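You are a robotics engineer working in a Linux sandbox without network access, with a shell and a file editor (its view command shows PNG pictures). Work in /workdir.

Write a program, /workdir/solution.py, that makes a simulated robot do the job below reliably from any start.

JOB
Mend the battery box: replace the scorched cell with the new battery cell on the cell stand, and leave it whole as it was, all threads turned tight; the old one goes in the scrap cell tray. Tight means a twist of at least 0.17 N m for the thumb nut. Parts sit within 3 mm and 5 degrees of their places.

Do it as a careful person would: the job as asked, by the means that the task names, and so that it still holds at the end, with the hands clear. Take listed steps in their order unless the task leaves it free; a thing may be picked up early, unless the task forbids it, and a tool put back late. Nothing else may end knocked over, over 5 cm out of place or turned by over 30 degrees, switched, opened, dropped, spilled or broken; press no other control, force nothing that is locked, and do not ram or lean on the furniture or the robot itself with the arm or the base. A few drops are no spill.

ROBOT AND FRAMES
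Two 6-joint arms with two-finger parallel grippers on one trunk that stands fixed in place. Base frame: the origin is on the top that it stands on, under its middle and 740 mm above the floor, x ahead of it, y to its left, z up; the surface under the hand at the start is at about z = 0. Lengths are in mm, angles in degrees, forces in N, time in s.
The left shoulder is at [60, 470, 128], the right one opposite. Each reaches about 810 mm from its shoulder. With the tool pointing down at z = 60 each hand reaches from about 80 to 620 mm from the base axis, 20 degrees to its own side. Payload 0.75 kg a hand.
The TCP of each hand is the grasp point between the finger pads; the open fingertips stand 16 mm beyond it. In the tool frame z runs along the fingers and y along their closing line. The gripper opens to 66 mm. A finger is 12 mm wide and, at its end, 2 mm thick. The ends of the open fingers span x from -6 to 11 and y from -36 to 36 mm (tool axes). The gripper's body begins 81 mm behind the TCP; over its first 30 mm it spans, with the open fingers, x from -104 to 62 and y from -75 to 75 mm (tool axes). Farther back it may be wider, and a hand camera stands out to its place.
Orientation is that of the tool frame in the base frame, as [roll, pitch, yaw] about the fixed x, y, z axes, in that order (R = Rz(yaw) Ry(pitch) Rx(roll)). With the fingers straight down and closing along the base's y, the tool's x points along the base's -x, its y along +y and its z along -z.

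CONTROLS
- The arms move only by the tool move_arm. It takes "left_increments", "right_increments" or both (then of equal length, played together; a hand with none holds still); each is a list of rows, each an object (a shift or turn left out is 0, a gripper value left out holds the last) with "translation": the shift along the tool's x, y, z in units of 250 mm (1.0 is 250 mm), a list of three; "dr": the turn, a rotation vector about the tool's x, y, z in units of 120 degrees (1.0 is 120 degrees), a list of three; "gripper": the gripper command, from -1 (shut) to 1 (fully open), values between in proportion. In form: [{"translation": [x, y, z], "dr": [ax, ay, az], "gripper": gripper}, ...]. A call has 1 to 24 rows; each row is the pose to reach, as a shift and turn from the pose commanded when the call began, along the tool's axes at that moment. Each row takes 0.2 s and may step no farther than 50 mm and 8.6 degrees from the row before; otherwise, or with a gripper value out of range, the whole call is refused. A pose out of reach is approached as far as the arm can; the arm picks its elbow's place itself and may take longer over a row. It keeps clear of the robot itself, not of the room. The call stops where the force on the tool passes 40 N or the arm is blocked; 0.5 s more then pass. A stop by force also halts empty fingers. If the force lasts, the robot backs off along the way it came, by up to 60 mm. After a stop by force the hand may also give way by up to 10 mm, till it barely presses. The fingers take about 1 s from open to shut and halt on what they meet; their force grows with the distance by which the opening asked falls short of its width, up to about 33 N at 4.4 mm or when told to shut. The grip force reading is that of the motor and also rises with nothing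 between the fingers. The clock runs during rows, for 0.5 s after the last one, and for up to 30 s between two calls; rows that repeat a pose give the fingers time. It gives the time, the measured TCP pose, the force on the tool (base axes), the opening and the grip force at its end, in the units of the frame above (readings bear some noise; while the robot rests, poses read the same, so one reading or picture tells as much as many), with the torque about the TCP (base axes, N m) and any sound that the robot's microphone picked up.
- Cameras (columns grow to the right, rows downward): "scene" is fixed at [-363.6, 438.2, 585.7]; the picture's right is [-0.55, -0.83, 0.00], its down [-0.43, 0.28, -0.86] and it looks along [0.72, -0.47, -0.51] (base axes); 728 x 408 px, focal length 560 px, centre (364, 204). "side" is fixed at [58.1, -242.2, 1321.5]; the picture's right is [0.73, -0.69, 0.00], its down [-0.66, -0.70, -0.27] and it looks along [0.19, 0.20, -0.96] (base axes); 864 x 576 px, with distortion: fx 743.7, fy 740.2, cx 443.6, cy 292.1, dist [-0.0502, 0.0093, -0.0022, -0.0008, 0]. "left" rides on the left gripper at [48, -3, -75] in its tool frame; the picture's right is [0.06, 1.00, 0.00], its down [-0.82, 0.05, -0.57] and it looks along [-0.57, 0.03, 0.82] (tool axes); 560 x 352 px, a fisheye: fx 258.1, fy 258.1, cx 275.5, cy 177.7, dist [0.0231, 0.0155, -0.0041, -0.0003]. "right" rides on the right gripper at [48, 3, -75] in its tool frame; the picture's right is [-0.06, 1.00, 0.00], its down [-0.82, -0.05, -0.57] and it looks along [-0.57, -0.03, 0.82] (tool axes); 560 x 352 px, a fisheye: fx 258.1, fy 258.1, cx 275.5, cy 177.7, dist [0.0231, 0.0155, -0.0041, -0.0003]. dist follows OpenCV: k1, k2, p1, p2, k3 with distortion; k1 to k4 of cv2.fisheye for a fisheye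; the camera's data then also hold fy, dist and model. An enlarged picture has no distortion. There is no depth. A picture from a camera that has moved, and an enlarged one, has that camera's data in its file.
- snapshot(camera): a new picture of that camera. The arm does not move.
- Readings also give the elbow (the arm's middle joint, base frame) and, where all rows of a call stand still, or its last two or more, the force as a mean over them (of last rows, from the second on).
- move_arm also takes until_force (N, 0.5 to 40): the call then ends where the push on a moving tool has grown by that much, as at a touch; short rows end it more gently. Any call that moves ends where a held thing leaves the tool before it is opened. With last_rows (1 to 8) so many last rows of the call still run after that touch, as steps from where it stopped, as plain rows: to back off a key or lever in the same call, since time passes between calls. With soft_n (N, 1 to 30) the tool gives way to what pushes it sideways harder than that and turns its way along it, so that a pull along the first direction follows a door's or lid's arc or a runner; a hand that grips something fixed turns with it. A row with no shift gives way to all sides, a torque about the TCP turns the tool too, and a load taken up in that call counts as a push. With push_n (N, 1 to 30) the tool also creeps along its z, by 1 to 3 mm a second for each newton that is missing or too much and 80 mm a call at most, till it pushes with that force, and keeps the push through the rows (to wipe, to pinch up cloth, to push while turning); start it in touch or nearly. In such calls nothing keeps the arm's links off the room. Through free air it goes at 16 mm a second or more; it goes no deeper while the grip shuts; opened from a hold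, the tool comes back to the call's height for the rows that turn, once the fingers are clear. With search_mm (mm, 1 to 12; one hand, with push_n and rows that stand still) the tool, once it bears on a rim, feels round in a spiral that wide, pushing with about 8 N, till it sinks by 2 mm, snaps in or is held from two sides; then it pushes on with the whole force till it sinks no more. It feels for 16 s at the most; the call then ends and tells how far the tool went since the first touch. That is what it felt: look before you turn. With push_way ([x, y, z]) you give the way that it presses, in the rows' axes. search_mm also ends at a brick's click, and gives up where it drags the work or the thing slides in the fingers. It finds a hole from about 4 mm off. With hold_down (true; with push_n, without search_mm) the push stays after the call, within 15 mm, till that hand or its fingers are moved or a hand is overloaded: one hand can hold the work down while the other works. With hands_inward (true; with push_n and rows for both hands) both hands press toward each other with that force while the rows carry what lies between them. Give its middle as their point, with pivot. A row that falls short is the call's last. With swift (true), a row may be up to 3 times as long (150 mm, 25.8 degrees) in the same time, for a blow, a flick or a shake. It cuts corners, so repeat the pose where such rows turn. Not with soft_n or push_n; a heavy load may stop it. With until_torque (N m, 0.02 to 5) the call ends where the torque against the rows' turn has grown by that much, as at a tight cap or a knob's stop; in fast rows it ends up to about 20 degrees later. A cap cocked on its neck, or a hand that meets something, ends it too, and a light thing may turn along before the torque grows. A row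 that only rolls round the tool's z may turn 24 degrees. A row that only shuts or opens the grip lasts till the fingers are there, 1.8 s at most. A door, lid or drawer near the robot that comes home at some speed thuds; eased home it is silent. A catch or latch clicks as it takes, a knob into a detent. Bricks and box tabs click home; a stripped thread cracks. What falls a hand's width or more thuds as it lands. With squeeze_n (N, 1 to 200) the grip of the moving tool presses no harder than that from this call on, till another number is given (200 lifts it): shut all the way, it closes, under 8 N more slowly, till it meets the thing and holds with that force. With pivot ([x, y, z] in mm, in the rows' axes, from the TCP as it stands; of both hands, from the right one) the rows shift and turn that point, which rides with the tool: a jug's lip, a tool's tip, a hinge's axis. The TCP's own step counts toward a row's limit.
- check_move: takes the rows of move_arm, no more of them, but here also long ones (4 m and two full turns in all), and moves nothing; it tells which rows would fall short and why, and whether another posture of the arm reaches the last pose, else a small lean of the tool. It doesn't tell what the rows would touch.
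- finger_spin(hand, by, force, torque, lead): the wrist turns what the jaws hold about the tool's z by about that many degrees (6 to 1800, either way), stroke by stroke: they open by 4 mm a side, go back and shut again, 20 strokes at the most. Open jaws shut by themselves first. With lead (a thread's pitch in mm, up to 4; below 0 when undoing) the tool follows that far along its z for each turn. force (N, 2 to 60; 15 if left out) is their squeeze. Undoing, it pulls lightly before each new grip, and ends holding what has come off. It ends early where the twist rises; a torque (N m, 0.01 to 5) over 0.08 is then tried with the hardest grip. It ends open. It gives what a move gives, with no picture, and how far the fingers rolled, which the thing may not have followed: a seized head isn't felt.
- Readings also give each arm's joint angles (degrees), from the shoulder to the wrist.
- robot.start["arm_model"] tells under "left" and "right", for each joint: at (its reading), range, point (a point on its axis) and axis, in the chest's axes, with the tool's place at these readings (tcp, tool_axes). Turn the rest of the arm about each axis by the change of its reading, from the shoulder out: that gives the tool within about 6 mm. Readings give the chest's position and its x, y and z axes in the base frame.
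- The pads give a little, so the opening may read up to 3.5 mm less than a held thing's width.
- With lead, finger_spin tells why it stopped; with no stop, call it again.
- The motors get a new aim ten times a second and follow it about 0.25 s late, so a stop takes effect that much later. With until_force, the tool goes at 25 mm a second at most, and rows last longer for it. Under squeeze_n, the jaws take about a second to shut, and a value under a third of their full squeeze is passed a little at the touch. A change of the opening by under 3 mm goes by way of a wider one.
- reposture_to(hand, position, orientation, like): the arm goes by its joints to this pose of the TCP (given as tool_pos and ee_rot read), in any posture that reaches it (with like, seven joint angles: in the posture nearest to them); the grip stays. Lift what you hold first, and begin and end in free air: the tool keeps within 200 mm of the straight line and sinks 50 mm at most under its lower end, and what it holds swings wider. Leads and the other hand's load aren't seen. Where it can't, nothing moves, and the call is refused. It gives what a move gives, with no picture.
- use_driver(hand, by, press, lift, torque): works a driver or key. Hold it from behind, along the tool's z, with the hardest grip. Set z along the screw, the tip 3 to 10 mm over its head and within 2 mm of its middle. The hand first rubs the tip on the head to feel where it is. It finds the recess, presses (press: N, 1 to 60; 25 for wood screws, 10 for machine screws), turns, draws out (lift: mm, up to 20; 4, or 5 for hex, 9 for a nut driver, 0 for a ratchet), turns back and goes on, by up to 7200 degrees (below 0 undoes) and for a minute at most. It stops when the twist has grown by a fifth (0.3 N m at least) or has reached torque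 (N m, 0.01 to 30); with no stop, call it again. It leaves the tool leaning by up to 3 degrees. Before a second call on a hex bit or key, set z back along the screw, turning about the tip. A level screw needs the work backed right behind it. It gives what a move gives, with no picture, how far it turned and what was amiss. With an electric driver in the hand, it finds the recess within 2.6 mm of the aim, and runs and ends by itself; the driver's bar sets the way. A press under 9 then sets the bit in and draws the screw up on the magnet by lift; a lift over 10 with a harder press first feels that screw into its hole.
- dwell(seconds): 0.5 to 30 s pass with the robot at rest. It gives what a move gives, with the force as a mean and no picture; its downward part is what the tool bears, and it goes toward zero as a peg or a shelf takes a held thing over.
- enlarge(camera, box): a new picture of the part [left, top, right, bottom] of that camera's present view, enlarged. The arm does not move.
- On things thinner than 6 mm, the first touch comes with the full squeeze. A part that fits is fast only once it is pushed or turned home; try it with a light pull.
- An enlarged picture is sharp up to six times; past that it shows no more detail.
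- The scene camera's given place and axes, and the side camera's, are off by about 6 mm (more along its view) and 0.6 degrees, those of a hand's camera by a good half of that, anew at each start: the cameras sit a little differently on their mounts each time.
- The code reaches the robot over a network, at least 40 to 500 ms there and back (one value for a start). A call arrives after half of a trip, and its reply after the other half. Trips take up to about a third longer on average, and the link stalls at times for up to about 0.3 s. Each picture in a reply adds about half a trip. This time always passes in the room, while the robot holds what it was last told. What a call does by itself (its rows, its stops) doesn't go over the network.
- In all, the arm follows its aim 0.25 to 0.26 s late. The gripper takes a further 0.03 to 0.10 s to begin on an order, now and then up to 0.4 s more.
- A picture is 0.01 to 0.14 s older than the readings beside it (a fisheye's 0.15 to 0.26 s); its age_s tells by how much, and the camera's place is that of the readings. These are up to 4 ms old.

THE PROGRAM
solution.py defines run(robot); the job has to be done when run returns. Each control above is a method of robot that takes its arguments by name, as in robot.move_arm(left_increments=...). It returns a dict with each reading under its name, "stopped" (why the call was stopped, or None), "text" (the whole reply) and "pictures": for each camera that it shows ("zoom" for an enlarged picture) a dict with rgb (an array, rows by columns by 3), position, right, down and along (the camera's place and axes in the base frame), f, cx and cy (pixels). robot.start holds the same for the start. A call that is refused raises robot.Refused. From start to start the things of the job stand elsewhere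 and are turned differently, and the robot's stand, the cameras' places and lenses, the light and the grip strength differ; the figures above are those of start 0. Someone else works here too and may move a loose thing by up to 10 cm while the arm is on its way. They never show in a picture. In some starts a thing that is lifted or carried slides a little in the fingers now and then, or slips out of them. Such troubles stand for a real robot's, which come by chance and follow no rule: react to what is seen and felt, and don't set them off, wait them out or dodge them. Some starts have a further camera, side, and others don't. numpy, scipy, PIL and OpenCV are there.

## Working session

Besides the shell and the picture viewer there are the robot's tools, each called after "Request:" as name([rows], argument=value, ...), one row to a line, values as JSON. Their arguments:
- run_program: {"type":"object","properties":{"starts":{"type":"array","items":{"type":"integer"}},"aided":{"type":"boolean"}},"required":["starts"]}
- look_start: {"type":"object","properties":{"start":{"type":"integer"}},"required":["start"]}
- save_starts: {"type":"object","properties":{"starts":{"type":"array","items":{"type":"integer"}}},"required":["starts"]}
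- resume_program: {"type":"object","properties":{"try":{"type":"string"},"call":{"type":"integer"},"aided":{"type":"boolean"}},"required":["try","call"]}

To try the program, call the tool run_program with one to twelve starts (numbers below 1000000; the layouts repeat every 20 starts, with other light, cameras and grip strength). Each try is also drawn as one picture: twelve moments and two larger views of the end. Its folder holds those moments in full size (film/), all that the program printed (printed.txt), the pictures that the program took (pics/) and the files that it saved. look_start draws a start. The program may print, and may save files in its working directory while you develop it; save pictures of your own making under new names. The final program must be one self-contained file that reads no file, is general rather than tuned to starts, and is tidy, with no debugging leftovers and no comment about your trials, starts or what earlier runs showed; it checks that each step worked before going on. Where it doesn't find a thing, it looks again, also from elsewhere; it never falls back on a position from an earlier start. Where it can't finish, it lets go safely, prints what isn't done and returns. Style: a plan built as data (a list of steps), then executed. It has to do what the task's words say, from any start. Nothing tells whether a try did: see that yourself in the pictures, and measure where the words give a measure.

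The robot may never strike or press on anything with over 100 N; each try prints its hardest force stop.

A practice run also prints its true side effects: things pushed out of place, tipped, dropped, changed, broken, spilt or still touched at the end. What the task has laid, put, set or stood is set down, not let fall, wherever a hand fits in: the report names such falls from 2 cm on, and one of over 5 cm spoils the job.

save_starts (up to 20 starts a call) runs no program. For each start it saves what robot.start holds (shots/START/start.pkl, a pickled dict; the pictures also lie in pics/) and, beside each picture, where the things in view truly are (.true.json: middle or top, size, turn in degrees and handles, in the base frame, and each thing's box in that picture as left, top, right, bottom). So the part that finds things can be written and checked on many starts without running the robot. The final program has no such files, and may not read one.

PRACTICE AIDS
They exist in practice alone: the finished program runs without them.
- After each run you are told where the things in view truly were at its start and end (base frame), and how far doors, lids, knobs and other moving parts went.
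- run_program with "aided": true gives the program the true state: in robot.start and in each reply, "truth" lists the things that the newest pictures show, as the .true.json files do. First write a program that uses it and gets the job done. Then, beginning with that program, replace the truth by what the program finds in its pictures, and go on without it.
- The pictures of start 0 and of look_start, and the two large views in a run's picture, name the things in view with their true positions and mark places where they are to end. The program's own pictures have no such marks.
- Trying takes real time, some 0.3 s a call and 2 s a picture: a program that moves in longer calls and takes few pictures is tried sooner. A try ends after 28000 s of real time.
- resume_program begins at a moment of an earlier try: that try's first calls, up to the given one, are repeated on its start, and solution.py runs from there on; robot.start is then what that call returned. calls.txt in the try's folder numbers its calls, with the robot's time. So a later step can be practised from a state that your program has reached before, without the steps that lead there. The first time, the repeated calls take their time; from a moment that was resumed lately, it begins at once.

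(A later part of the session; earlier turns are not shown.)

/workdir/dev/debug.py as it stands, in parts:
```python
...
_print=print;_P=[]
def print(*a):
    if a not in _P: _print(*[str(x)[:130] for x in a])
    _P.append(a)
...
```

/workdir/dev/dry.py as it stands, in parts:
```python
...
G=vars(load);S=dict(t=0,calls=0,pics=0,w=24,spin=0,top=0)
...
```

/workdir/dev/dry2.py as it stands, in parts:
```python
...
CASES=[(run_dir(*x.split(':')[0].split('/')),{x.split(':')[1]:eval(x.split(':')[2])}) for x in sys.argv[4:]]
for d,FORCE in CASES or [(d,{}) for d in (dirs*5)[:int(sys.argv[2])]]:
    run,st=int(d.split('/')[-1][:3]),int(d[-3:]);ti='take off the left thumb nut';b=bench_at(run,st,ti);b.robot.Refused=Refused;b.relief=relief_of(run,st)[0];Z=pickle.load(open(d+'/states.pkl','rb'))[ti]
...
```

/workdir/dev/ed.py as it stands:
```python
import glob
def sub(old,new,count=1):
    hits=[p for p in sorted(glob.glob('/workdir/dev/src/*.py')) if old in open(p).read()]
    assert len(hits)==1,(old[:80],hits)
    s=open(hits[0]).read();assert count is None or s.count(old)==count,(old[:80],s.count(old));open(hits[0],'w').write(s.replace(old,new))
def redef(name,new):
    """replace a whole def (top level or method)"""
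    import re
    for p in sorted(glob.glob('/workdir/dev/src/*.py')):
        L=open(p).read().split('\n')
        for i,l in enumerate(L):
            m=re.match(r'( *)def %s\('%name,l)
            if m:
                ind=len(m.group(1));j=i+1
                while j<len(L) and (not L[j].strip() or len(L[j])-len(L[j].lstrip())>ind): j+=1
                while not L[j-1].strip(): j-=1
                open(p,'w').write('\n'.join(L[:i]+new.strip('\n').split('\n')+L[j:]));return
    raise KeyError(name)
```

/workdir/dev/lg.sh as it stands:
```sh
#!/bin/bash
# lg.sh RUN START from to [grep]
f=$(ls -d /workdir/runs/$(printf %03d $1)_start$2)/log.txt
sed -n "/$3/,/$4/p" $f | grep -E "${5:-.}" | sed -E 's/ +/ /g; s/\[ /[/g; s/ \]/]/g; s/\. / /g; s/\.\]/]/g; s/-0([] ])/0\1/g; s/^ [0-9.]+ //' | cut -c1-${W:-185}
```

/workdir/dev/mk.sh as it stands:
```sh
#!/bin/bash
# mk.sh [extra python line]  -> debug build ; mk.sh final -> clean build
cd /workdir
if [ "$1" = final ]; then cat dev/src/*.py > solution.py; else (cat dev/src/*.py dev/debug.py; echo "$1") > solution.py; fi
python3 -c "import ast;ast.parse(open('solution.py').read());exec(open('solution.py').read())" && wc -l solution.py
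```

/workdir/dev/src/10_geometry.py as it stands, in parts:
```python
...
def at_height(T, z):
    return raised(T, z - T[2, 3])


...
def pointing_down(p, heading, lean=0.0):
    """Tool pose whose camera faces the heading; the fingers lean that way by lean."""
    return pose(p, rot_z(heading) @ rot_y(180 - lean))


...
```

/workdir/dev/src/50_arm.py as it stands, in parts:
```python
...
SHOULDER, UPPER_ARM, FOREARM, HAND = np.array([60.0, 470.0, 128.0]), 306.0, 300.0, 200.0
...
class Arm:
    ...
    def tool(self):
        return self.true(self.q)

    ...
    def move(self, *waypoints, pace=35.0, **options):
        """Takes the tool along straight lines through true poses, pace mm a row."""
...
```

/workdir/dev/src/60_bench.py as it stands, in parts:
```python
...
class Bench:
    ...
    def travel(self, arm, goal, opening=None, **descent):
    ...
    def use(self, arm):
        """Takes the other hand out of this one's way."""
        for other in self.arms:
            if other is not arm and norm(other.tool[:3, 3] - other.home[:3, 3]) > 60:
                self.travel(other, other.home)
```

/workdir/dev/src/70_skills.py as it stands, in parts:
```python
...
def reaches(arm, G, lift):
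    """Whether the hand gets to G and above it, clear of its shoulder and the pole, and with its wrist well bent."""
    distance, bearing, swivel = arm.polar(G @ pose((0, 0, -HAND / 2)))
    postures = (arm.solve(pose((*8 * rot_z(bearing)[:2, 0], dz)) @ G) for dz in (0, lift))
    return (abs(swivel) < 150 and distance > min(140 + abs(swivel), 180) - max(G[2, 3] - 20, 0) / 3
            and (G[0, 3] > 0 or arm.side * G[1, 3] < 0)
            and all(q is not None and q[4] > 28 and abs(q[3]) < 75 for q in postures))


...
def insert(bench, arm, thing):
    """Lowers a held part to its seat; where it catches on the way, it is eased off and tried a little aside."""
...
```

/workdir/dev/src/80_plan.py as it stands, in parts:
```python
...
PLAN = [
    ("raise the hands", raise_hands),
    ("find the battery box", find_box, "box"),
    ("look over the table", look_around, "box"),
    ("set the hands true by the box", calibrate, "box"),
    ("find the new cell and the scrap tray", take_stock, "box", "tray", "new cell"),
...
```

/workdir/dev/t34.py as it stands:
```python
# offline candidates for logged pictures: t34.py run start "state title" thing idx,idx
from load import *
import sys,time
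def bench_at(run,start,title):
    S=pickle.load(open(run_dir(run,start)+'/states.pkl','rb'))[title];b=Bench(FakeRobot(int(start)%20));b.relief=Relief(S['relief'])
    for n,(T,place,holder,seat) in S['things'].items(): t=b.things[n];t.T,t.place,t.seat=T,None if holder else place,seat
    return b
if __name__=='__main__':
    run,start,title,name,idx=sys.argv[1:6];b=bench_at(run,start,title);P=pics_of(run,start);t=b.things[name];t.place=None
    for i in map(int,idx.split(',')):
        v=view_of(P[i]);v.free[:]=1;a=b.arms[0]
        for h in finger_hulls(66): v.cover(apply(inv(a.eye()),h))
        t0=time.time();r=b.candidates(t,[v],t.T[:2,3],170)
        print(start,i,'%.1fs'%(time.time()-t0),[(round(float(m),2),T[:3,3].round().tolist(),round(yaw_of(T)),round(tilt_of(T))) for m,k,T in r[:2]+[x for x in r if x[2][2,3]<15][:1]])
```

Request:
run_program(starts=[620,622,623,625,628,632], aided=true)

```text
start 620: the program ran to its end; ended at 1290 s after 804 calls; force stops 0; side effects: none; picture: runs/038_start620/film.png
truly, at the start (base frame, mm): battery cell middle [142.0, -82.0, 33.0], turned 170.0 degrees; battery hood middle [310.0, -40.0, 63.0], turned -90.0 degrees; thumb nut middle [310.0, 26.0, 109.0], turned -90.0 degrees; thumb nut middle [310.0, -106.0, 109.0], turned -90.0 degrees; scrap cell tray top [290.0, 290.0, 3.0], turned -90.0 degrees; cell carrier middle [310.0, -40.0, 60.0], turned -90.0 degrees; scrap cell tray middle [290.0, 290.0, 15.0], turned -90.0 degrees; battery box leaflet middle [546.0, -71.0, 133.0], turned -71.0 degrees; cell stand middle [250.0, -280.0, 9.0], turned -90.0 degrees; steel weight middle [35.0, 160.0, 10.0], turned -92.0 degrees
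truly, at the end (base frame, mm): battery cell middle [310.0, -62.0, 45.0], turned -173.0 degrees; cell spacer middle [310.0, -39.0, 74.0], turned -90.0 degrees; contact bar middle [311.0, -39.0, 84.0], turned -90.0 degrees; protection board middle [311.0, -39.0, 93.0], turned -90.0 degrees; battery hood middle [310.0, -39.0, 63.0], turned -90.0 degrees; thumb nut middle [273.0, 121.0, 8.0], turned 73.0 degrees; thumb nut middle [225.0, -148.0, 8.0], turned -84.0 degrees; scorched cell middle [287.0, 291.0, 37.0], turned -69.0 degrees; scrap cell tray top [290.0, 290.0, 3.0], turned -90.0 degrees; cell carrier middle [310.0, -40.0, 60.0], turned -90.0 degrees; battery box leaflet middle [546.0, -71.0, 133.0], turned -71.0 degrees; cell stand middle [250.0, -280.0, 9.0], turned -90.0 degrees; scrap cell tray middle [290.0, 290.0, 15.0], turned -90.0 degrees; steel weight middle [35.0, 160.0, 10.0], turned -92.0 degrees
crowded spacer 48 0
no uncover
put back the hood: the hood is not seen where it should be
t 1289.8 calls 804 pics 139

start 622: the program ran to its end; ended at 1219 s after 841 calls; force stops 0; side effects: none; picture: runs/038_start622/film.png
truly, at the start (base frame, mm): battery cell middle [178.0, -207.0, 33.0], turned -66.0 degrees; battery hood middle [310.0, 10.0, 63.0], turned -90.0 degrees; thumb nut middle [310.0, 76.0, 109.0], turned -90.0 degrees; thumb nut middle [310.0, -56.0, 109.0], turned -90.0 degrees; scrap cell tray top [290.0, 340.0, 3.0], turned -90.0 degrees; battery box leaflet middle [499.0, -125.0, 133.0], turned -84.0 degrees; scrap cell tray middle [290.0, 340.0, 15.0], turned -90.0 degrees; cell carrier middle [310.0, 10.0, 60.0], turned -90.0 degrees; cell stand middle [250.0, -230.0, 9.0], turned -90.0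 degrees; steel weight middle [35.0, 210.0, 10.0], turned -92.0 degrees
truly, at the end (base frame, mm): battery cell middle [310.0, -12.0, 45.0], turned -48.0 degrees; cell spacer middle [310.0, 10.0, 74.0], turned -90.0 degrees; contact bar middle [311.0, 9.0, 84.0], turned -90.0 degrees; protection board middle [310.0, 10.0, 93.0], turned -90.0 degrees; battery hood middle [310.0, 10.0, 63.0], turned -90.0 degrees; thumb nut middle [246.0, 147.0, 8.0], turned 15.0 degrees; thumb nut middle [275.0, -144.0, 8.0], turned -48.0 degrees; scorched cell middle [291.0, 340.0, 37.0], turned -69.0 degrees; scrap cell tray top [290.0, 340.0, 3.0], turned -90.0 degrees; cell carrier middle [310.0, 10.0, 60.0], turned -90.0 degrees; battery box leaflet middle [499.0, -125.0, 133.0], turned -84.0 degrees; cell stand middle [250.0, -230.0, 9.0], turned -90.0 degrees; scrap cell tray middle [290.0, 340.0, 15.0], turned -90.0 degrees; steel weight middle [35.0, 210.0, 10.0], turned -92.0 degrees
crowded spacer 48 30
no uncover
put back the hood: the hood is not seen where it should be
t 1218.9 calls 841 pics 140

start 623: the program ran to its end; ended at 1586 s after 879 calls; force stops 0; side effects: none; picture: runs/038_start623/film.png
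truly, at the start (base frame, mm): battery cell middle [268.0, -173.0, 33.0], turned 84.0 degrees; battery hood middle [210.0, -40.0, 63.0], turned -90.0 degrees; thumb nut middle [210.0, 26.0, 109.0], turned -90.0 degrees; thumb nut middle [210.0, -106.0, 109.0], turned -90.0 degrees; scrap cell tray top [190.0, 290.0, 3.0], turned -90.0 degrees; battery box leaflet middle [447.0, 42.0, 133.0], turned -73.0 degrees; cell carrier middle [210.0, -40.0, 60.0], turned -90.0 degrees; cell stand middle [150.0, -280.0, 9.0], turned -90.0 degrees; scrap cell tray middle [190.0, 290.0, 15.0], turned -90.0 degrees
truly, at the end (base frame, mm): battery cell middle [210.0, -62.0, 45.0], turned 119.0 degrees; protection board middle [209.0, -39.0, 93.0], turned -90.0 degrees; battery hood middle [211.0, -39.0, 63.0], turned -90.0 degrees; thumb nut middle [211.0, 126.0, 8.0], turned 54.0 degrees; thumb nut middle [124.0, -152.0, 8.0], turned -85.0 degrees; scorched cell middle [190.0, 288.0, 37.0], turned -110.0 degrees; scrap cell tray top [190.0, 290.0, 3.0], turned -90.0 degrees; cell carrier middle [210.0, -39.0, 60.0], turned -90.0 degrees; battery box leaflet middle [453.0, 46.0, 133.0], turned -72.0 degrees; cell stand middle [150.0, -280.0, 9.0], turned -90.0 degrees; scrap cell tray middle [190.0, 290.0, 15.0], turned -90.0 degrees; steel weight middle [-65.0, 160.0, 10.0], turned -92.0 degrees
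crowded spacer 48 0
put back the contact bar: the bar has slipped out of the fingers
put back the contact bar: the bar is not seen where it should be
t 1586.0 calls 879 pics 156

start 625: the program ran to its end; ended at 1276 s after 820 calls; force stops 0; side effects: none; picture: runs/038_start625/film.png
truly, at the start (base frame, mm): battery cell middle [115.0, -69.0, 33.0], turned -176.0 degrees; battery hood middle [210.0, -90.0, 63.0], turned -90.0 degrees; thumb nut middle [210.0, -24.0, 109.0], turned -90.0 degrees; thumb nut middle [210.0, -156.0, 109.0], turned -90.0 degrees; scrap cell tray top [190.0, 240.0, 3.0], turned -90.0 degrees; battery box leaflet middle [417.0, -230.0, 133.0], turned -110.0 degrees; cell carrier middle [210.0, -90.0, 60.0], turned -90.0 degrees; scrap cell tray middle [190.0, 240.0, 15.0], turned -90.0 degrees; cell stand middle [150.0, -330.0, 9.0], turned -90.0 degrees
truly, at the end (base frame, mm): battery cell middle [210.0, -112.0, 45.0], turned -137.0 degrees; cell spacer middle [210.0, -89.0, 74.0], turned -90.0 degrees; contact bar middle [210.0, -89.0, 84.0], turned -90.0 degrees; protection board middle [210.0, -89.0, 93.0], turned -90.0 degrees; battery hood middle [210.0, -89.0, 63.0], turned -90.0 degrees; thumb nut middle [95.0, -157.0, 8.0], turned 73.0 degrees; thumb nut middle [44.0, -187.0, 8.0], turned 14.0 degrees; scorched cell middle [190.0, 242.0, 37.0], turned -50.0 degrees; scrap cell tray top [190.0, 240.0, 3.0], turned -90.0 degrees; cell carrier middle [210.0, -90.0, 60.0], turned -90.0 degrees; battery box leaflet middle [417.0, -230.0, 133.0], turned -110.0 degrees; cell stand middle [150.0, -330.0, 9.0], turned -90.0 degrees; scrap cell tray middle [190.0, 240.0, 15.0], turned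 -90.0 degrees; steel weight middle [-65.0, 110.0, 10.0], turned -92.0 degrees
take off the hood: the hood has slipped out of the fingers
crowded bar 48 0
t 1275.4 calls 820 pics 143

start 628: the program ran to its end; ended at 1261 s after 786 calls; force stops 0; side effects: none; picture: runs/038_start628/film.png
truly, at the start (base frame, mm): battery cell middle [233.0, -103.0, 33.0], turned 39.0 degrees; battery hood middle [110.0, -40.0, 63.0], turned -90.0 degrees; thumb nut middle [110.0, 26.0, 109.0], turned -90.0 degrees; thumb nut middle [110.0, -106.0, 109.0], turned -90.0 degrees; scrap cell tray top [90.0, 290.0, 3.0], turned -90.0 degrees; battery box leaflet middle [373.0, -171.0, 133.0], turned -92.0 degrees; cell carrier middle [110.0, -40.0, 60.0], turned -90.0 degrees; scrap cell tray middle [90.0, 290.0, 15.0], turned -90.0 degrees
truly, at the end (base frame, mm): battery cell middle [110.0, -63.0, 45.0], turned -36.0 degrees; cell spacer middle [110.0, -40.0, 74.0], turned -90.0 degrees; protection board middle [111.0, -40.0, 93.0], turned -90.0 degrees; battery hood middle [110.0, -40.0, 63.0], turned -90.0 degrees; thumb nut middle [117.0, 128.0, 8.0], turned 155.0 degrees; thumb nut middle [15.0, -158.0, 8.0], turned 94.0 degrees; scorched cell middle [91.0, 288.0, 37.0], turned -90.0 degrees; scrap cell tray top [90.0, 290.0, 3.0], turned -90.0 degrees; cell carrier middle [111.0, -40.0, 60.0], turned -90.0 degrees; cell stand middle [50.0, -280.0, 9.0], turned -90.0 degrees; battery box leaflet middle [373.0, -171.0, 133.0], turned -92.0 degrees; scrap cell tray middle [90.0, 290.0, 15.0], turned -90.0 degrees; steel weight middle [-165.0, 160.0, 10.0], turned -92.0 degrees
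truly, parts that move: window handle turns from 0 (shut) to 90 (open) degrees: 0 at the start, 0 to 0 on the way, 0 at the end
crowded bar 48 0
t 1260.9 calls 786 pics 133

start 632: the program ran to its end; ended at 1228 s after 772 calls; force stops 0; side effects: none; picture: runs/038_start632/film.png
truly, at the start (base frame, mm): battery cell middle [339.0, -268.0, 33.0], turned -19.0 degrees; battery hood middle [310.0, -90.0, 63.0], turned -90.0 degrees; thumb nut middle [310.0, -24.0, 109.0], turned -90.0 degrees; thumb nut middle [310.0, -156.0, 109.0], turned -90.0 degrees; scrap cell tray top [290.0, 240.0, 3.0], turned -90.0 degrees; cell carrier middle [310.0, -90.0, 60.0], turned -90.0 degrees; scrap cell tray middle [290.0, 240.0, 15.0], turned -90.0 degrees; battery box leaflet middle [541.0, -213.0, 133.0], turned -71.0 degrees; cell stand middle [250.0, -330.0, 9.0], turned -90.0 degrees; steel weight middle [35.0, 110.0, 10.0], turned -92.0 degrees
truly, at the end (base frame, mm): battery cell middle [311.0, -113.0, 45.0], turned 20.0 degrees; contact bar middle [310.0, -90.0, 84.0], turned -90.0 degrees; protection board middle [311.0, -89.0, 93.0], turned -90.0 degrees; battery hood middle [310.0, -90.0, 63.0], turned -90.0 degrees; thumb nut middle [191.0, -155.0, 8.0], turned -14.0 degrees; thumb nut middle [221.0, -205.0, 8.0], turned -86.0 degrees; scorched cell middle [290.0, 239.0, 37.0], turned -70.0 degrees; scrap cell tray top [290.0, 240.0, 3.0], turned -90.0 degrees; cell carrier middle [311.0, -90.0, 60.0], turned -90.0 degrees; battery box leaflet middle [541.0, -213.0, 133.0], turned -71.0 degrees; cell stand middle [250.0, -330.0, 9.0], turned -90.0 degrees; scrap cell tray middle [290.0, 240.0, 15.0], turned -90.0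 degrees; steel weight middle [35.0, 110.0, 10.0], turned -92.0 degrees
crowded spacer 48 0
no uncover
put back the hood: the hood is not seen where it should be
t 1227.5 calls 772 pics 137
```

```bash
cd /workdir/dev; cp final_035.py ../solution.py; W=150 ./lg.sh 38 620 "== put back the spacer" "take_hold" | head -20; W=170 ./lg.sh 38 620 "== put back the hood" "take_hold" "hood" | head; echo; W=150 ./lg.sh 38 623 "== put back the spacer" "== put back the board" "mv|==|!!|TROUBLE|hold|> set_down|cands" | grep -v " T$" | head -120; cut -c1-260 /tmp/dry2.txt
```

```text
c589 == put back the spacer cpu 80
c589 > pick_up spacer
c589 hold [0 0 0 0 0 0] overlap 458
c589 > straddle right spacer
c590 mv r [371.4 -327 108] h60 err [1.4 0 2.4] F-0.1 o38.2 top 108 
c591 mv r [371.4 -327 58] h60 err [-0.4 0.7 -1.7] F3.4 o38.0 
c593 p103 r spacer table ok 0.98 n487 [-0.1 0.2 -0.1 0 0 0.1] at [381.4 -309.5 0] tilt 0.0 TRUE [387 -308 6] tilt 0 yaw -120.0 d [-1.7 0.6 0]
1002.1 c594 mv r [383.1 -306.5 48] h60 err [0 -1 -0.7] F0.9 o38.0 
1003.8 c595 mv r [383.1 -306.5 33.5] h60 err [-0.5 0 0.8] F3.5 o38.2 
1005.2 c596 mv r [383.1 -306.5 27.5] h60 err [0.5 -0.1 0.5] F3.5 o38.0 
1006.3 c597 mv r [383.1 -306.5 23] h60 err [0.5 0 1] F3.3 o38.0 
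1011.5 c603 p104 r spacer table ok 0.99 n507 [0.2 -0.2 0.1 0 0 0] at [381.6 -309.7 0] tilt 0.0 TRUE [387 -308 6] tilt 0 yaw -120.0 d [-1.4 0.4 0]
1011.5 c603 > take_hold right spacer
1202.1 c746 == put back the hood cpu 90
1202.1 c746 > pick_up hood
1202.1 c746 > straddle right hood
1209.2 c749 p127 r hood table FAIL 0.14/0.86 n414 [16.7 2.9 -0.9 0.1 0.7 0.2] at [422.5 -334.2 0] tilt 0.0 TRUE [445 -339 39] tilt 0 yaw -120.0 d [-18.5 6.9 -0.5]
1209.2 c749 TROUBLE the hood is not seen where it should be
1209.2 c749 > find hood
1215.9 c753 > find_in hood
1215.9 c753 > identify hood
1225.1 c758 p130 r hood table ok 0.94 n420 [-0.1 0.2 -0.8 0 0.4 0] at [439 -340.5 0] tilt 0.1 TRUE [445 -339 39] tilt 0 yaw -120.0 d [-2 0.6 -0.5]
1225.1 c758 > pick_up hood

c571 == put back the spacer cpu 82
c571 hold [0 0 0 0 0 0] overlap 0
c572 mv r [-12.9 -209.1 123] h90 err [-0.2 1.2 1.8] F0.4 o60.0 top 123 
c575 mv r [-12.6 -185.3 113] h90 err [-0.5 -0.5 -2.4] F-1.5 o60.0 
c576 mv r [-12.6 -185.3 90] h90 err [0.2 0.8 0.1] F3.1 o60.0 
1001.0 c577 mv r [-12.6 -185.3 84] h90 err [-0.2 -0.4 0.1] F3.1 o60.0 
1002.1 c578 mv r [-12.6 -185.3 79.5] h90 err [0 0.8 -0.7] F3.3 o60.0 
1008.4 c585 > take_hold right hood
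1012.1 c587 mv r [-12.9 -185 96.5] h89 err [-0.3 -1.3 0.6] F-6.1 o39.0 
1013.4 c589 > set_down right
1017.3 c590 mv r [-13.2 -186.1 103.7] h89 err [0.1 -1.1 0.1] F-6.5 o39.0 
1029.9 c593 mv r [339.7 -496.1 106.6] h89 err [-4.9 5.2 -10] F-3.0 o39.0 top 112 
1033.0 c596 mv r [339.8 -496.6 98.5] h90 err [0.2 2.9 0.9] F-2.9 o39.0 
1034.4 c597 mv r [339.8 -496.6 91.5] h90 err [0.3 -0.2 -1.6] F2.8 o39.0 
1035.7 c598 mv r [339.8 -496.6 85.5] h90 err [-0.5 0.1 -1.3] F1.2 o39.0 
1044.5 c605 mv r [338.9 -497.1 115] h89 err [-1.1 0.2 2] F-5.9 o60.0 
1045.8 c607 hold [0 0 0 0 0 0] overlap 0
1053.9 c609 mv r [-60.3 -209.3 58] h90 err [8.6 -1.7 -8.1] F0.0 o48.0 top 108 
1058.6 c612 mv r [-60.4 -185.8 48] h90 err [-1 -0.8 -0.7] F-0.2 o48.0 
1060.4 c613 mv r [-60.4 -185.8 33.5] h90 err [-1 0.2 1] F4.3 o48.0 
1061.9 c614 mv r [-60.4 -185.8 27.5] h90 err [1.2 1 -0.7] F4.0 o48.0 
1063.0 c615 mv r [-60.4 -185.8 23] h90 err [-0.2 0.5 0.1] F3.5 o48.0 
1069.3 c622 > take_hold right spacer
1073.0 c624 mv r [-60.8 -185.8 39.8] h90 err [0.2 -1 0.9] F-5.6 o27.0 
1082.4 c628 mv r [156.9 -80.5 149.5] h90 err [-2.5 -1.5 -3.5] F-5.0 o27.0 top 150 
1088.5 c633 mv r [206.2 -45 149.2] h90 err [0.9 0.1 -1.2] F-3.2 o27.0 
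1089.6 c634 mv r [206.2 -45 151] h90 err [-0.7 0.5 -0.1] F-0.8 o27.0 
1090.8 c635 mv r [206.2 -45 145] h90 err [0.5 0.4 0.7] F3.1 o27.0 
1094.1 c638 mv r [206.2 -44.9 139] h90 err [0 0.7 -0.1] F2.2 o27.0 
1095.2 c639 mv r [206.2 -44.9 135.5] h90 err [0.4 0.6 2.9] F2.3 o27.0 
1096.4 c640 mv r [206.2 -44.9 132.5] h90 err [0.3 0 -0.2] F3.6 o27.0 
1114.3 c655 mv r [206.7 -43.9 117.8] h90 err [-0.1 -0.8 -2.8] F-5.2 o48.0 
1115.9 c656 mv r [206.6 -44.6 142.2] h90 err [0.2 0.3 0.1] F-4.5 o48.0 
1117.5 c657 mv r [206.3 -69.2 142.3] h90 err [0.2 0.5 1] F1.6 o48.0 top 142 
1118.8 c658 mv r [206.3 -69.2 125.9] h90 err [0 -0.2 1] F3.9 o48.0 
1120.0 c660 == put back the contact bar cpu 90
1120.0 c660 hold [0 0 0 0 0 0] overlap 0
1122.9 c661 mv r [206.4 -69.6 142.3] h90 err [-1.1 -1 -1.3] F-5.5 o48.0 
1127.3 c662 mv r [350.7 -320.1 54] h90 err [-2 2.6 -2.1] F2.9 o44.0 top 142 
1131.6 c665 mv r [350.7 -295.4 44] h90 err [-0.3 -1.2 0.5] F0.6 o44.0 
1133.2 c666 mv r [350.7 -295.4 33.4] h90 err [0.7 -0.5 0.1] F3.8 o44.0 
1134.6 c667 mv r [350.7 -295.4 27.4] h90 err [0.7 0.7 -0.5] F3.4 o44.0 
1135.7 c668 mv r [350.7 -295.4 22.9] h90 err [0.1 0.5 0.4] F4.0 o44.0 
1142.1 c675 > take_hold right bar
1145.8 c677 mv r [350.6 -294.8 39.3] h90 err [-1 -0.4 0.1] F-6.2 o22.8 
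1147.1 c680 !! move_arm stopped in row 24 (right hand): the held thing left the tool; the commanded pose is now the measured one []
1153.6 c680 mv r [164.3 -78.8 149.3] h90 err [36.9 -20.8 -8.5] F2.2 o0.0 top 149 
1153.6 c680 TROUBLE the bar has slipped out of the fingers
1156.0 c681 mv r [183.4 -151.8 200] h69 err [0.9 -3.6 -0.1] F-3.8 o66.0 top 200 
1157.3 c683 cands [(0.48, 0, [345.0, -33.0, 31.0], 30, 20), (0.48, 0, [346.0, 7.0, 17.0], 22, 13), (0.46, 0, [198.0, -54.0, 107.0], -1, 9)]
1167.8 c684 mv r [247.8 -181.5 221] h57 err [-0.2 0 -1.1] F-4.7 o66.0 top 221 
1169.0 c686 cands [(0.34, 0, [343.0, -32.0, 37.0], 26, 13), (0.33, 0, [344.0, -2.0, 26.0], 28, 16), (0.33, 1, [369.0, -35.0, 4.0], 17, 1)]
1185.3 c687 mv r [269.2 -451.7 312] h5 err [-1.4 -1 -1.8] F-5.6 o66.0 top 312 
1190.4 c688 mv l [242 175.5 231] h-58 err [2.3 2 -4.4] F-3.7 o66.0 top 281 
1191.6 c690 cands [(0.32, 0, [349.0, -25.0, 42.0], 21, 28), (0.32, 1, [357.0, -30.0, -2.0], 17, 1), (0.3, 0, [351.0, 5.0, -14.0], -163, 15)]
1209.9 c691 mv l [269.2 451.7 312] h-5 err [-1.6 1.3 0.1] F-4.0 o66.0 top 312 
1215.2 c692 mv r [186.3 -89.5 151] h72 err [1.6 4.1 3.2] F-2.6 o66.0 top 282 
1216.4 c694 cands [(0.57, 0, [202.0, -50.0, 93.0], 0, 10), (0.56, 0, [202.0, -50.0, 93.0], 0, 10), (0.53, 0, [202.0, -50.0, 93.0], 0, 10)]
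1225.5 c695 mv r [121.2 -69.4 151] h51 err [2.3 3.6 2.1] F1.4 o66.0 top 151 
1226.8 c697 cands [(0.52, 0, [206.0, -48.0, 75.0], 0, 16), (0.48, 0, [203.0, -48.0, 78.0], 0, 13), (0.45, 0, [205.0, -48.0, 77.0], 0, 6)]
1234.8 c698 mv r [259 -113 151] h91 err [-2.1 0.4 4.2] F0.0 o66.0 top 151 
1236.0 c700 cands [(0.44, 0, [210.0, -52.0, 79.0], 0, 11), (0.42, 0, [211.0, -50.0, 83.0], 0, 11), (0.42, 0, [215.0, -52.0, 102.0], 0, 11)]
1247.7 c701 mv r [112.9 -142.9 240] h45 err [1.1 0.4 -5.2] F-3.0 o66.0 top 240 
1248.9 c703 cands [(0.56, 0, [202.0, -52.0, 84.0], 0, 24), (0.52, 0, [371.0, -57.0, 13.0], -165, 30), (0.49, 0, [333.0, 2.0, 16.0], 173, 21)]
1261.0 c704 mv r [263.7 -199.1 221] h53 err [-2.3 0.2 -0.8] F-4.1 o66.0 top 221 
1262.3 c706 cands [(0.45, 0, [372.0, -97.0, 4.0], 17, 1), (0.41, 1, [375.0, -89.0, -4.0], 16, 1), (0.39, 0, [366.0, -92.0, 4.0], 15, 26)]
1276.0 c707 mv r [258.3 -228 221] h51 err [0.9 1.3 2.1] F3.6 o66.0 top 221 
1277.3 c709 cands [(0.8, 0, [383.0, -103.0, 0.0], -163, 33), (0.58, 0, [366.0, -112.0, 23.0], 17, 8), (0.58, 0, [362.0, -114.0, 29.0], 19, 7)]
1291.1 c711 hold [34.9 0 0 -39 0 -175.7] overlap 728
1300.2 c713 mv r [383.3 -115.1 147.8] h-73 err [1.5 -1.3 -2.1] F-1.2 o34.0 top 204 
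1305.6 c714 mv r [383.3 -115.1 40.5] h-73 err [0.5 3 5.8] F7.2 o34.0 
1306.8 c716 TROUBLE the bar is not seen where it should be
1310.4 c717 mv r [383.6 -112.2 148] h-74 err [-0.6 -0.8 -7.1] F-5.5 o34.0 
1318.8 c719 mv r [338.3 -156 210] h48 err [0.7 -1.8 1.1] F3.7 o66.0 top 210 
1320.0 c721 cands [(0.67, 0, [373.0, -109.0, -4.0], 17, 16), (0.64, 0, [373.0, -109.0, -4.0], -163, 17), (0.6, 0, [367.0, -111.0, 6.0], 15, 5)]
1327.5 c722 mv r [321.8 -167.8 181.7] h49 err [1.2 0.3 0.9] F3.7 o66.0 
1328.9 c723 mv r [321.8 -167.8 171] h49 err [-0.1 0.3 -0.2] F2.4 o66.0 
1330.1 c725 cands [(0.68, 0, [369.0, -110.0, 0.0], 17, 1), (0.66, 1, [369.0, -110.0, 0.0], 17, 1), (0.65, 0, [369.0, -110.0, 1.0], -164, 1)]
1344.7 c726 mv r [282.8 -94.2 151] h29 err [0.4 -1.2 -0.8] F-2.2 o66.0 top 151 
1345.9 c728 cands [(0.64, 1, [370.0, -110.0, -0.0], 17, 1), (0.63, 0, [370.0, -110.0, -0.0], 17, 1), (0.61, 0, [376.0, -108.0, -2.0], -163, 29)]
1360.4 c729 mv r [367.8 -218.6 171] h69 err [-3.2 1.5 -0.9] F-4.7 o66.0 top 171 
1361.7 c731 cands [(0.92, 0, [369.0, -111.0, 1.0], 17, 0), (0.88, 0, [369.0, -111.0, 2.0], -163, 1), (0.88, 0, [369.0, -111.0, 1.0], -163, 0)]
1375.3 c733 hold [0 0 0 0 0 0] overlap 971
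1379.8 c734 mv r [374.8 -128.6 136] h107 err [2.3 -2.1 -1.1] F-3.8 o34.0 top 148 
1384.2 c735 mv r [374.8 -128.6 54] h107 err [0.8 0.8 0.3] F2.8 o34.0 
1388.7 c738 mv r [368.8 -106.4 44] h107 err [-0.6 -0.3 0.1] F0.7 o34.0 
1390.2 c739 mv r [368.8 -106.4 33.4] h107 err [0 1.2 0.3] F2.6 o34.0 
1391.6 c740 mv r [368.8 -106.4 27.4] h107 err [-0.3 0.9 1.6] F5.3 o34.0 
1393.0 c741 mv r [368.8 -106.4 22.9] h107 err [-0.1 1.1 3.2] F6.1 o34.0 
1399.2 c748 > take_hold right bar
1402.7 c750 mv r [368.8 -104.3 40.1] h107 err [-0.8 -0.5 -5.1] F-5.4 o22.8 
1407.1 c753 mv r [367.9 -105 135.5] h107 err [-1.2 -0.6 -2.8] F-5.5 o22.8 
1411.9 c754 mv r [164.4 -77.1 150] h90 err [1.9 -0.3 1.8] F0.0 o22.8 top 150 
1417.8 c759 mv r [206.2 -42.2 150] h90 err [-2.6 0 -1.1] F-2.7 o22.8 
1418.9 c760 mv r [206.2 -42.2 151.8] h90 err [0.3 1 -1.1] F-2.6 o22.8 
1420.1 c761 mv r [206.2 -42.2 145.8] h90 err [0.7 0.8 0.3] F1.0 o22.8 
1423.3 c764 mv r [206.2 -42.9 139.4] h90 err [-0.7 0.4 0.8] F-0.6 o22.8 
1424.5 c765 mv r [206.2 -42.9 135.9] h90 err [0.5 0.2 1.2] F3.4 o22.8 
1425.7 c766 mv r [206.2 -42.9 132.9] h90 err [0.2 -0.3 0.2] F3.1 o22.8 
1440.2 c778 mv r [206.4 -42.5 125.8] h90 err [-0.4 -1.3 -1.9] F-5.1 o43.8 
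1441.5 c779 mv r [206 -43.8 142.4] h90 err [0.3 0 0.5] F-4.4 o43.8 
1443.1 c780 mv r [206.3 -69 142.2] h90 err [0.6 1.4 0.9] F0.5 o43.8 top 142 
1444.4 c781 mv r [206.3 -69 133.9] h90 err [0.2 0.1 1.1] F2.8 o43.8 
1445.7 c783 == put back the board cpu 227
30 302 True 4 
30 209 True 5 
31 416 True 6 
31 415 True 3 
30 204 True 3 
30 316 True 5 overlap right nut 18 [('scorched cell', 112, -64, 19), ('spacer', 436, -509, 20), ('board', 288, -531, 23), ('right nut', 242, -268, -77), ('left nut', 150, -260, -111)]
32 507 True 7 
32 512 True 3 
33 603 True 6 overlap right nut 21 [('scorched cell', 109, 40, 52), ('new cell', 314, -222, -24), ('spacer', -138, -212, -19), ('board', 279, -262, 6), ('hood', 5, -174, 10), ('right nut', 85, -64, -115)]
31 407 True 1 overlap right nut 30 [('right nut', 86, -123, 43)]
33 616 False 5 overlap left nut 105 put on the left thumb nut: the left hand does not reach [ 33. -98. 150.] [('new cell', 105, -163, -18), ('bar', 261, -579, 55), ('board', 334, -537, 39), ('hood', -76, -189, -8), ('left nut', 18, -81, -12)]
32 505 True 5 
33 606 True 3 overlap left nut 41 [('board', 390, -280, 20), ('right nut', 357, -260, -19), ('left nut', 52, -80, 6)]
31 410 True 2 
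32 501 True 5 
32 517 True 5 
33 615 True 3 
33 607 True 3 
31 403 True 4 PARKHOOD [  60. -190.]->[ 170. -210.] [('new cell', 193, -202, -58), ('spacer', -10, -202, -13), ('board', 300, -243, 16), ('right nut', 55, -112, -98)]
30 308 True 5 overlap hood 16 [('bar', -142, -106, -50), ('board', 148, -300, 47), ('hood', -35, -146, -12), ('right nut', 111, -221, 58), ('left nut', 227, 79, 111)]
30 305 True 6 overlap left nut 51 [('scorched cell', 127, 46, -12), ('bar', -129, -319, -25), ('board', 204, -281, -95), ('hood', 16, -235, -2), ('right nut', 68, -80, -1), ('left nut', 148, -117, 1)]
32 508 True 7 overlap new cell 21 [('new cell', 251, -178, 51), ('spacer', -181, -388, -47), ('bar', -134, -214, -28), ('board', 177, -295, 97), ('hood', -139, -183, 7), ('right nut', -58, -161, 79), ('left nut', 200, 103, 153)]
32 518 True 7 
32 514 True 7 
30 302 True 6 overlap bar 24 [('scorched cell', 208, 103, 56), ('new cell', 165, -288, -19), ('bar', 100, -13, 4), ('board', 108, -96, -3), ('hood', 124, 234, 5), ('right nut', 186, -88, -15)]
30 209 True 5 overlap spacer 18 [('scorched cell', 112, 40, 2), ('spacer', -155, -252, 16), ('bar', 409, -389, 3), ('right nut', 257, -293, -118), ('left nut', 104, -213, 10)]
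31 416 True 3 overlap right nut 56 [('new cell', -1, -195, 13), ('board', 406, -486, 14), ('right nut', 259, -249, -38)]
31 415 True 5 
30 204 True 1 
30 316 True 4 
```

```bash
cd /workdir/dev; sed 's/^for d,FORCE in CASES/_mv=Arm.move\ndef mv2(a,*w,**k):\n    if S.get("v"): sys.stdout.write("  mv %s %s h%d top %d held %s\\n"%(a.name,w[-1][:3,3].round(),heading_of(w[-1]),max(x[2,3] for x in w),a.held and a.held.name))\n    return _mv(a,*w,**k)\nArm.move=mv2\n_f=Bench.find\nBench.find=lambda b,t:(S.update(v=1),_f(b,t))\nfor d,FORCE in CASES/' dry2.py > dry3.py; timeout 500 python3 dry3.py 0 0 0 "33/616:left nut:18,-81,-12" | head -50
```

```text
  mv right [  90. -130.  101.] h90 top 101 held None
  mv right [  23. -131.  200.] h96 top 200 held None
  mv right [  27. -165.  149.] h96 top 174 held None
  mv right [  27. -165.  127.] h96 top 127 held None
  mv right [ 269. -452.  312.] h5 top 312 held None
  mv left [  9. -63. 148.] h-61 top 283 held None
  mv left [  9. -63.  61.] h-62 top 61 held None
  mv left [ 20. -84.  51.] h-62 top 51 held None
  mv left [ 20. -84.  34.] h-62 top 33 held None
  mv left [ 20. -84.  28.] h-62 top 27 held None
  mv left [ 20. -84.  23.] h-62 top 23 held None
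  mv left [ 20. -84.  40.] h-62 top 39 held left nut
  mv left [ 20. -84. 152.] h-62 top 151 held left nut
  mv left [206. -47. 150.] h-90 top 149 held left nut
  mv left [206. -47. 150.] h-90 top 149 held left nut
  mv left [206. -47. 150.] h-90 top 149 held left nut
  mv left [206. -47. 150.] h-90 top 149 held left nut
  mv left [206. -47. 150.] h-90 top 149 held left nut
33 616 False 0 overlap left nut 105 put on the left thumb nut: the left hand does not reach [ 33. -98. 150.] []
```

```bash
cd /workdir/dev; cmp final_035.py ../solution.py && echo "solution.py = tested build"; diff -r src_034 src; pgrep -af "dry" | head
```

```text
solution.py = tested build
diff -r src_034/50_arm.py src/50_arm.py
170c170
<     def play(self, commands, opening=None):
---
>     def play(self, commands, opening=None, **options):
175c175
<             stopped = self.send([untwist(here @ self.nominal(c)) for c in batch], {0: opening})
---
>             stopped = self.send([untwist(here @ self.nominal(c)) for c in batch], {0: opening}, **options)
192c192
<     def follow(self, path, opening=None, touching=False):
---
>     def follow(self, path, opening=None, touching=False, **options):
200c200
<         self.play(commands, opening)
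---
>         self.play(commands, opening, **options)
diff -r src_034/60_bench.py src/60_bench.py
81c81
<     def travel(self, arm, goal, opening=None):
---
>     def travel(self, arm, goal, opening=None, **descent):
88c88
<             arm.move(goal, pace=20)
---
>             arm.move(goal, pace=20, **descent)
diff -r src_034/70_skills.py src/70_skills.py
73,74c73,75
<     """Brings the open hand over the thing, so that its camera has it in plain view."""
<     kind = thing.kind
---
>     """Brings the open hand over the thing, so that its camera has it in plain view; warily where room is short."""
>     kind, G = thing.kind, thing.T @ grip
>     above = raised(G @ STEP_BACK, kind.height - kind.grip + 30)
76c77,80
<     bench.travel(arm, raised(thing.T @ grip @ STEP_BACK, kind.height - kind.grip + 30), kind.gape)
---
>     if thing.place != "box" and bench.standing(10, [thing]).clearance(apply(G, hand_bulk(kind.gape))) < 0:
>         bench.travel(arm, above, kind.least_gape, until_force=15)
>     else:
>         bench.travel(arm, above, kind.gape)
85,86d88
<     if thing.place != "box" and bench.standing(10, [thing]).clearance(apply(thing.T @ grip, hand_bulk(kind.gape))) < 0:
<         arm.grip(kind.least_gape)
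183a186
>     shunned = [NEW_CELL] + [SPACER, BAR, BOARD] * (kind is HOOD)        # a tall part bars the hand from a low one
185c188
<                 for t in bench.things.values() if t.place == "table" and t.kind is NEW_CELL)
---
>                 for t in bench.things.values() if t.place == "table" and t.kind in shunned)
diff -r src_034/80_plan.py src/80_plan.py
134a135,146
> def uncover(bench, part):
>     """Sets the hood aside if it stands where the hand has to go for the part."""
>     hood = bench.things["hood"]
>     in_the_way = hood.place in (None, "hand")
>     if hood.place == part.place == "table":
>         relief = Relief(np.zeros(Relief.SIZE)).furnished([hood], 0)
>         ways = [way for arm in bench.arms for way in holds(arm, part.kind, part.T, relief)]
>         in_the_way = ways and all(way.overlap for way in ways)
>     if in_the_way and part is not hood:
>         park(bench, bring(bench, hood, bench.arms))
> 
> 
137a150
>     uncover(bench, part)
```

```bash
cd /workdir/dev; cat > /tmp/e.py <<'EOF'
from ed import *
sub("and (G[0, 3] > 0 or arm.side * G[1, 3] < 0)","and (G[0, 3] > SHOULDER[0] or arm.side * G[1, 3] < 0)")
EOF
PYTHONPATH=. python3 /tmp/e.py
cat > x_wary.py <<'EOF'
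def _wary(bench):
    arm=bench.arms[0];G=bench.things["box"].T@pointing_down((0,0,170),90)
    bench.use(arm);bench.travel(arm,G,10)
    try: arm.move(at_height(G,95),pace=20,until_force=15);print("no stop")
    except Trouble as e: _print("trouble:",e)
    print(arm.tool[:3,3],arm.push)
    arm.move(G,pace=20);print(arm.tool[:3,3]-G[:3,3],arm.push)
PLAN.insert(4,("wary",_wary));STOP_AFTER="wary"
EOF
./mk.sh "$(cat x_wary.py)"; nohup nice python3 dry2.py 0 0 0 "33/616:left nut:18,-81,-12" "33/616:left nut:65,-85,0" "33/616:left nut:62,-50,0" "33/606:left nut:52,-80,6" "33/606:left nut:70,-100,6" "33/606:left nut:5,-70,6" > /tmp/dry3.txt 2>&1 &
```

```text
1929 solution.py
```

Request:
run_program(starts=[630], aided=true)

```text
start 630: the program crashed; ended at 157 s after 103 calls; force stops 0; side effects: none; picture: runs/039_start630/film.png
truly, at the start (base frame, mm): battery cell middle [155.0, -224.0, 33.0], turned 30.0 degrees; battery hood middle [210.0, -40.0, 63.0], turned -90.0 degrees; thumb nut middle [210.0, 26.0, 109.0], turned -90.0 degrees; thumb nut middle [210.0, -106.0, 109.0], turned -90.0 degrees; scrap cell tray top [190.0, 290.0, 3.0], turned -90.0 degrees; battery box leaflet middle [477.0, -81.0, 133.0], turned -92.0 degrees; cell carrier middle [210.0, -40.0, 60.0], turned -90.0 degrees; cell stand middle [150.0, -280.0, 9.0], turned -90.0 degrees; scrap cell tray middle [190.0, 290.0, 15.0], turned -90.0 degrees
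truly, at the end (base frame, mm): battery cell middle [155.0, -224.0, 33.0], turned 30.0 degrees; battery hood middle [210.0, -40.0, 63.0], turned -90.0 degrees; thumb nut middle [210.0, 26.0, 109.0], turned -90.0 degrees; thumb nut middle [210.0, -106.0, 109.0], turned -90.0 degrees; scrap cell tray top [190.0, 290.0, 3.0], turned -90.0 degrees; cell carrier middle [210.0, -40.0, 60.0], turned -90.0 degrees; battery box leaflet middle [477.0, -81.0, 133.0], turned -92.0 degrees; cell stand middle [150.0, -280.0, 9.0], turned -90.0 degrees; scrap cell tray middle [190.0, 290.0, 15.0], turned -90.0 degrees; steel weight middle [-65.0, 160.0, 10.0], turned -92.0 degrees
he tool got
[207.3 -44.2 118. ] -0.7
Traceback (most recent call last):
  File "solution.py", line 1915, in run
    try: _run(_Robot(robot))
         ~~~~^^^^^^^^^^^^^^^
  File "solution.py", line 1812, in run
    if not attempt(bench, *step):
           ~~~~~~~^^^^^^^^^^^^^^
  File "solution.py", line 1908, in attempt
    _B['b']=b;_STATES[title]=_state(b);_log('==',title,'cpu %.0f'%time.process_time());r=_at(b,title,*a);_save()
                                                                                         ~~~^^^^^^^^^^^^
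  File "solution.py", line 1800, in attempt
    action(bench, *(bench.things[name] for name in names))
    ~~~~~~^^^^^^^^^^^^^^^^^^^^^^^^^^^^^^^^^^^^^^^^^^^^^^^^
  File "solution.py", line 1928, in _wary
    arm.move(G,pace=20);print(arm.tool[:3,3]-G[:3,3],arm.push)
                        ~~~~~^^^^^^^^^^^^^^^^^^^^^^^^^^^^^^^^^
  File "solution.py", line 1901, in print
    if a not in _P: _print(*[str(x)[:130] for x in a])
       ^^^^^^^^^^^
ValueError: The truth value of an array with more than one element is ambiguous. Use a.any() or a.all()

During handling of the above exception, another exception occurred:

Traceback (most recent call last):
  File "solution.py", line 1917, in run
    except Exception: _log(traceback.format_exc());print(traceback.format_exc()[-120:])
                                                   ~~~~~^^^^^^^^^^^^^^^^^^^^^^^^^^^^^^^
  File "solution.py", line 1901, in print
    if a not in _P: _print(*[str(x)[:130] for x in a])
       ^^^^^^^^^^^
ValueError: The truth value of an array with more than one element is ambiguous. Use a.any() or a.all()

During handling of the above exception, another exception occurred:

Traceback (most recent call last):
  File "solution.py", line 1921, in run
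    pickle.dump(_PICS,open('pics.pkl','wb'));pickle.dump(_STATES,open('states.pkl','wb'));print('t',_t(),'calls',_B['calls'],'pics',len(_PICS))
                                                                                          ~~~~~^^^^^^^^^^^^^^^^^^^^^^^^^^^^^^^^^^^^^^^^^^^^^^^^
  File "solution.py", line 1901, in print
    if a not in _P: _print(*[str(x)[:130] for x in a])
       ^^^^^^^^^^^
ValueError: The truth value of an array with more than one element is ambiguous. Use a.any() or a.all()
```

```bash
cd /workdir/dev; head -3 ../runs/039_start630/printed.txt | cut -c1-400; grep -A8 "== wary" ../runs/039_start630/log.txt | cut -c1-330; sleep 120; cat /tmp/dry3.txt | cut -c1-200
```

```text
trouble: stopped in row 4 (right hand): the force on the tool changed by as much as was asked; the commanded pose now lies on the row's line, as far along as the tool got
[207.3 -44.2 118. ] -0.7
Traceback (most recent call last):
  File "solution.py", line 1915, in run
    try: _run(_Robot(robot))
33 616 True 0 overlap left nut 153 []
33 616 True 0 overlap left nut 15 []
33 616 True 0 overlap left nut 87 []
33 606 True 0 overlap left nut 41 []
33 606 True 0 
33 606 True 0 overlap left nut 610 []
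```

```bash
cd /workdir/dev; ./mk.sh final; cp -r src src_040; cp ../solution.py final_040.py; grep -nE "truth|open\(|pickle|_log|TODO|debug" ../solution.py | head; awk 'length>120' ../solution.py; ls ../runs | sed 's/.*start//' | sort -n | uniq | tail -8 | tr '\n' ' '
```

```text
1817 solution.py
816 817 818 819 1004 1008 1013 1018 
```

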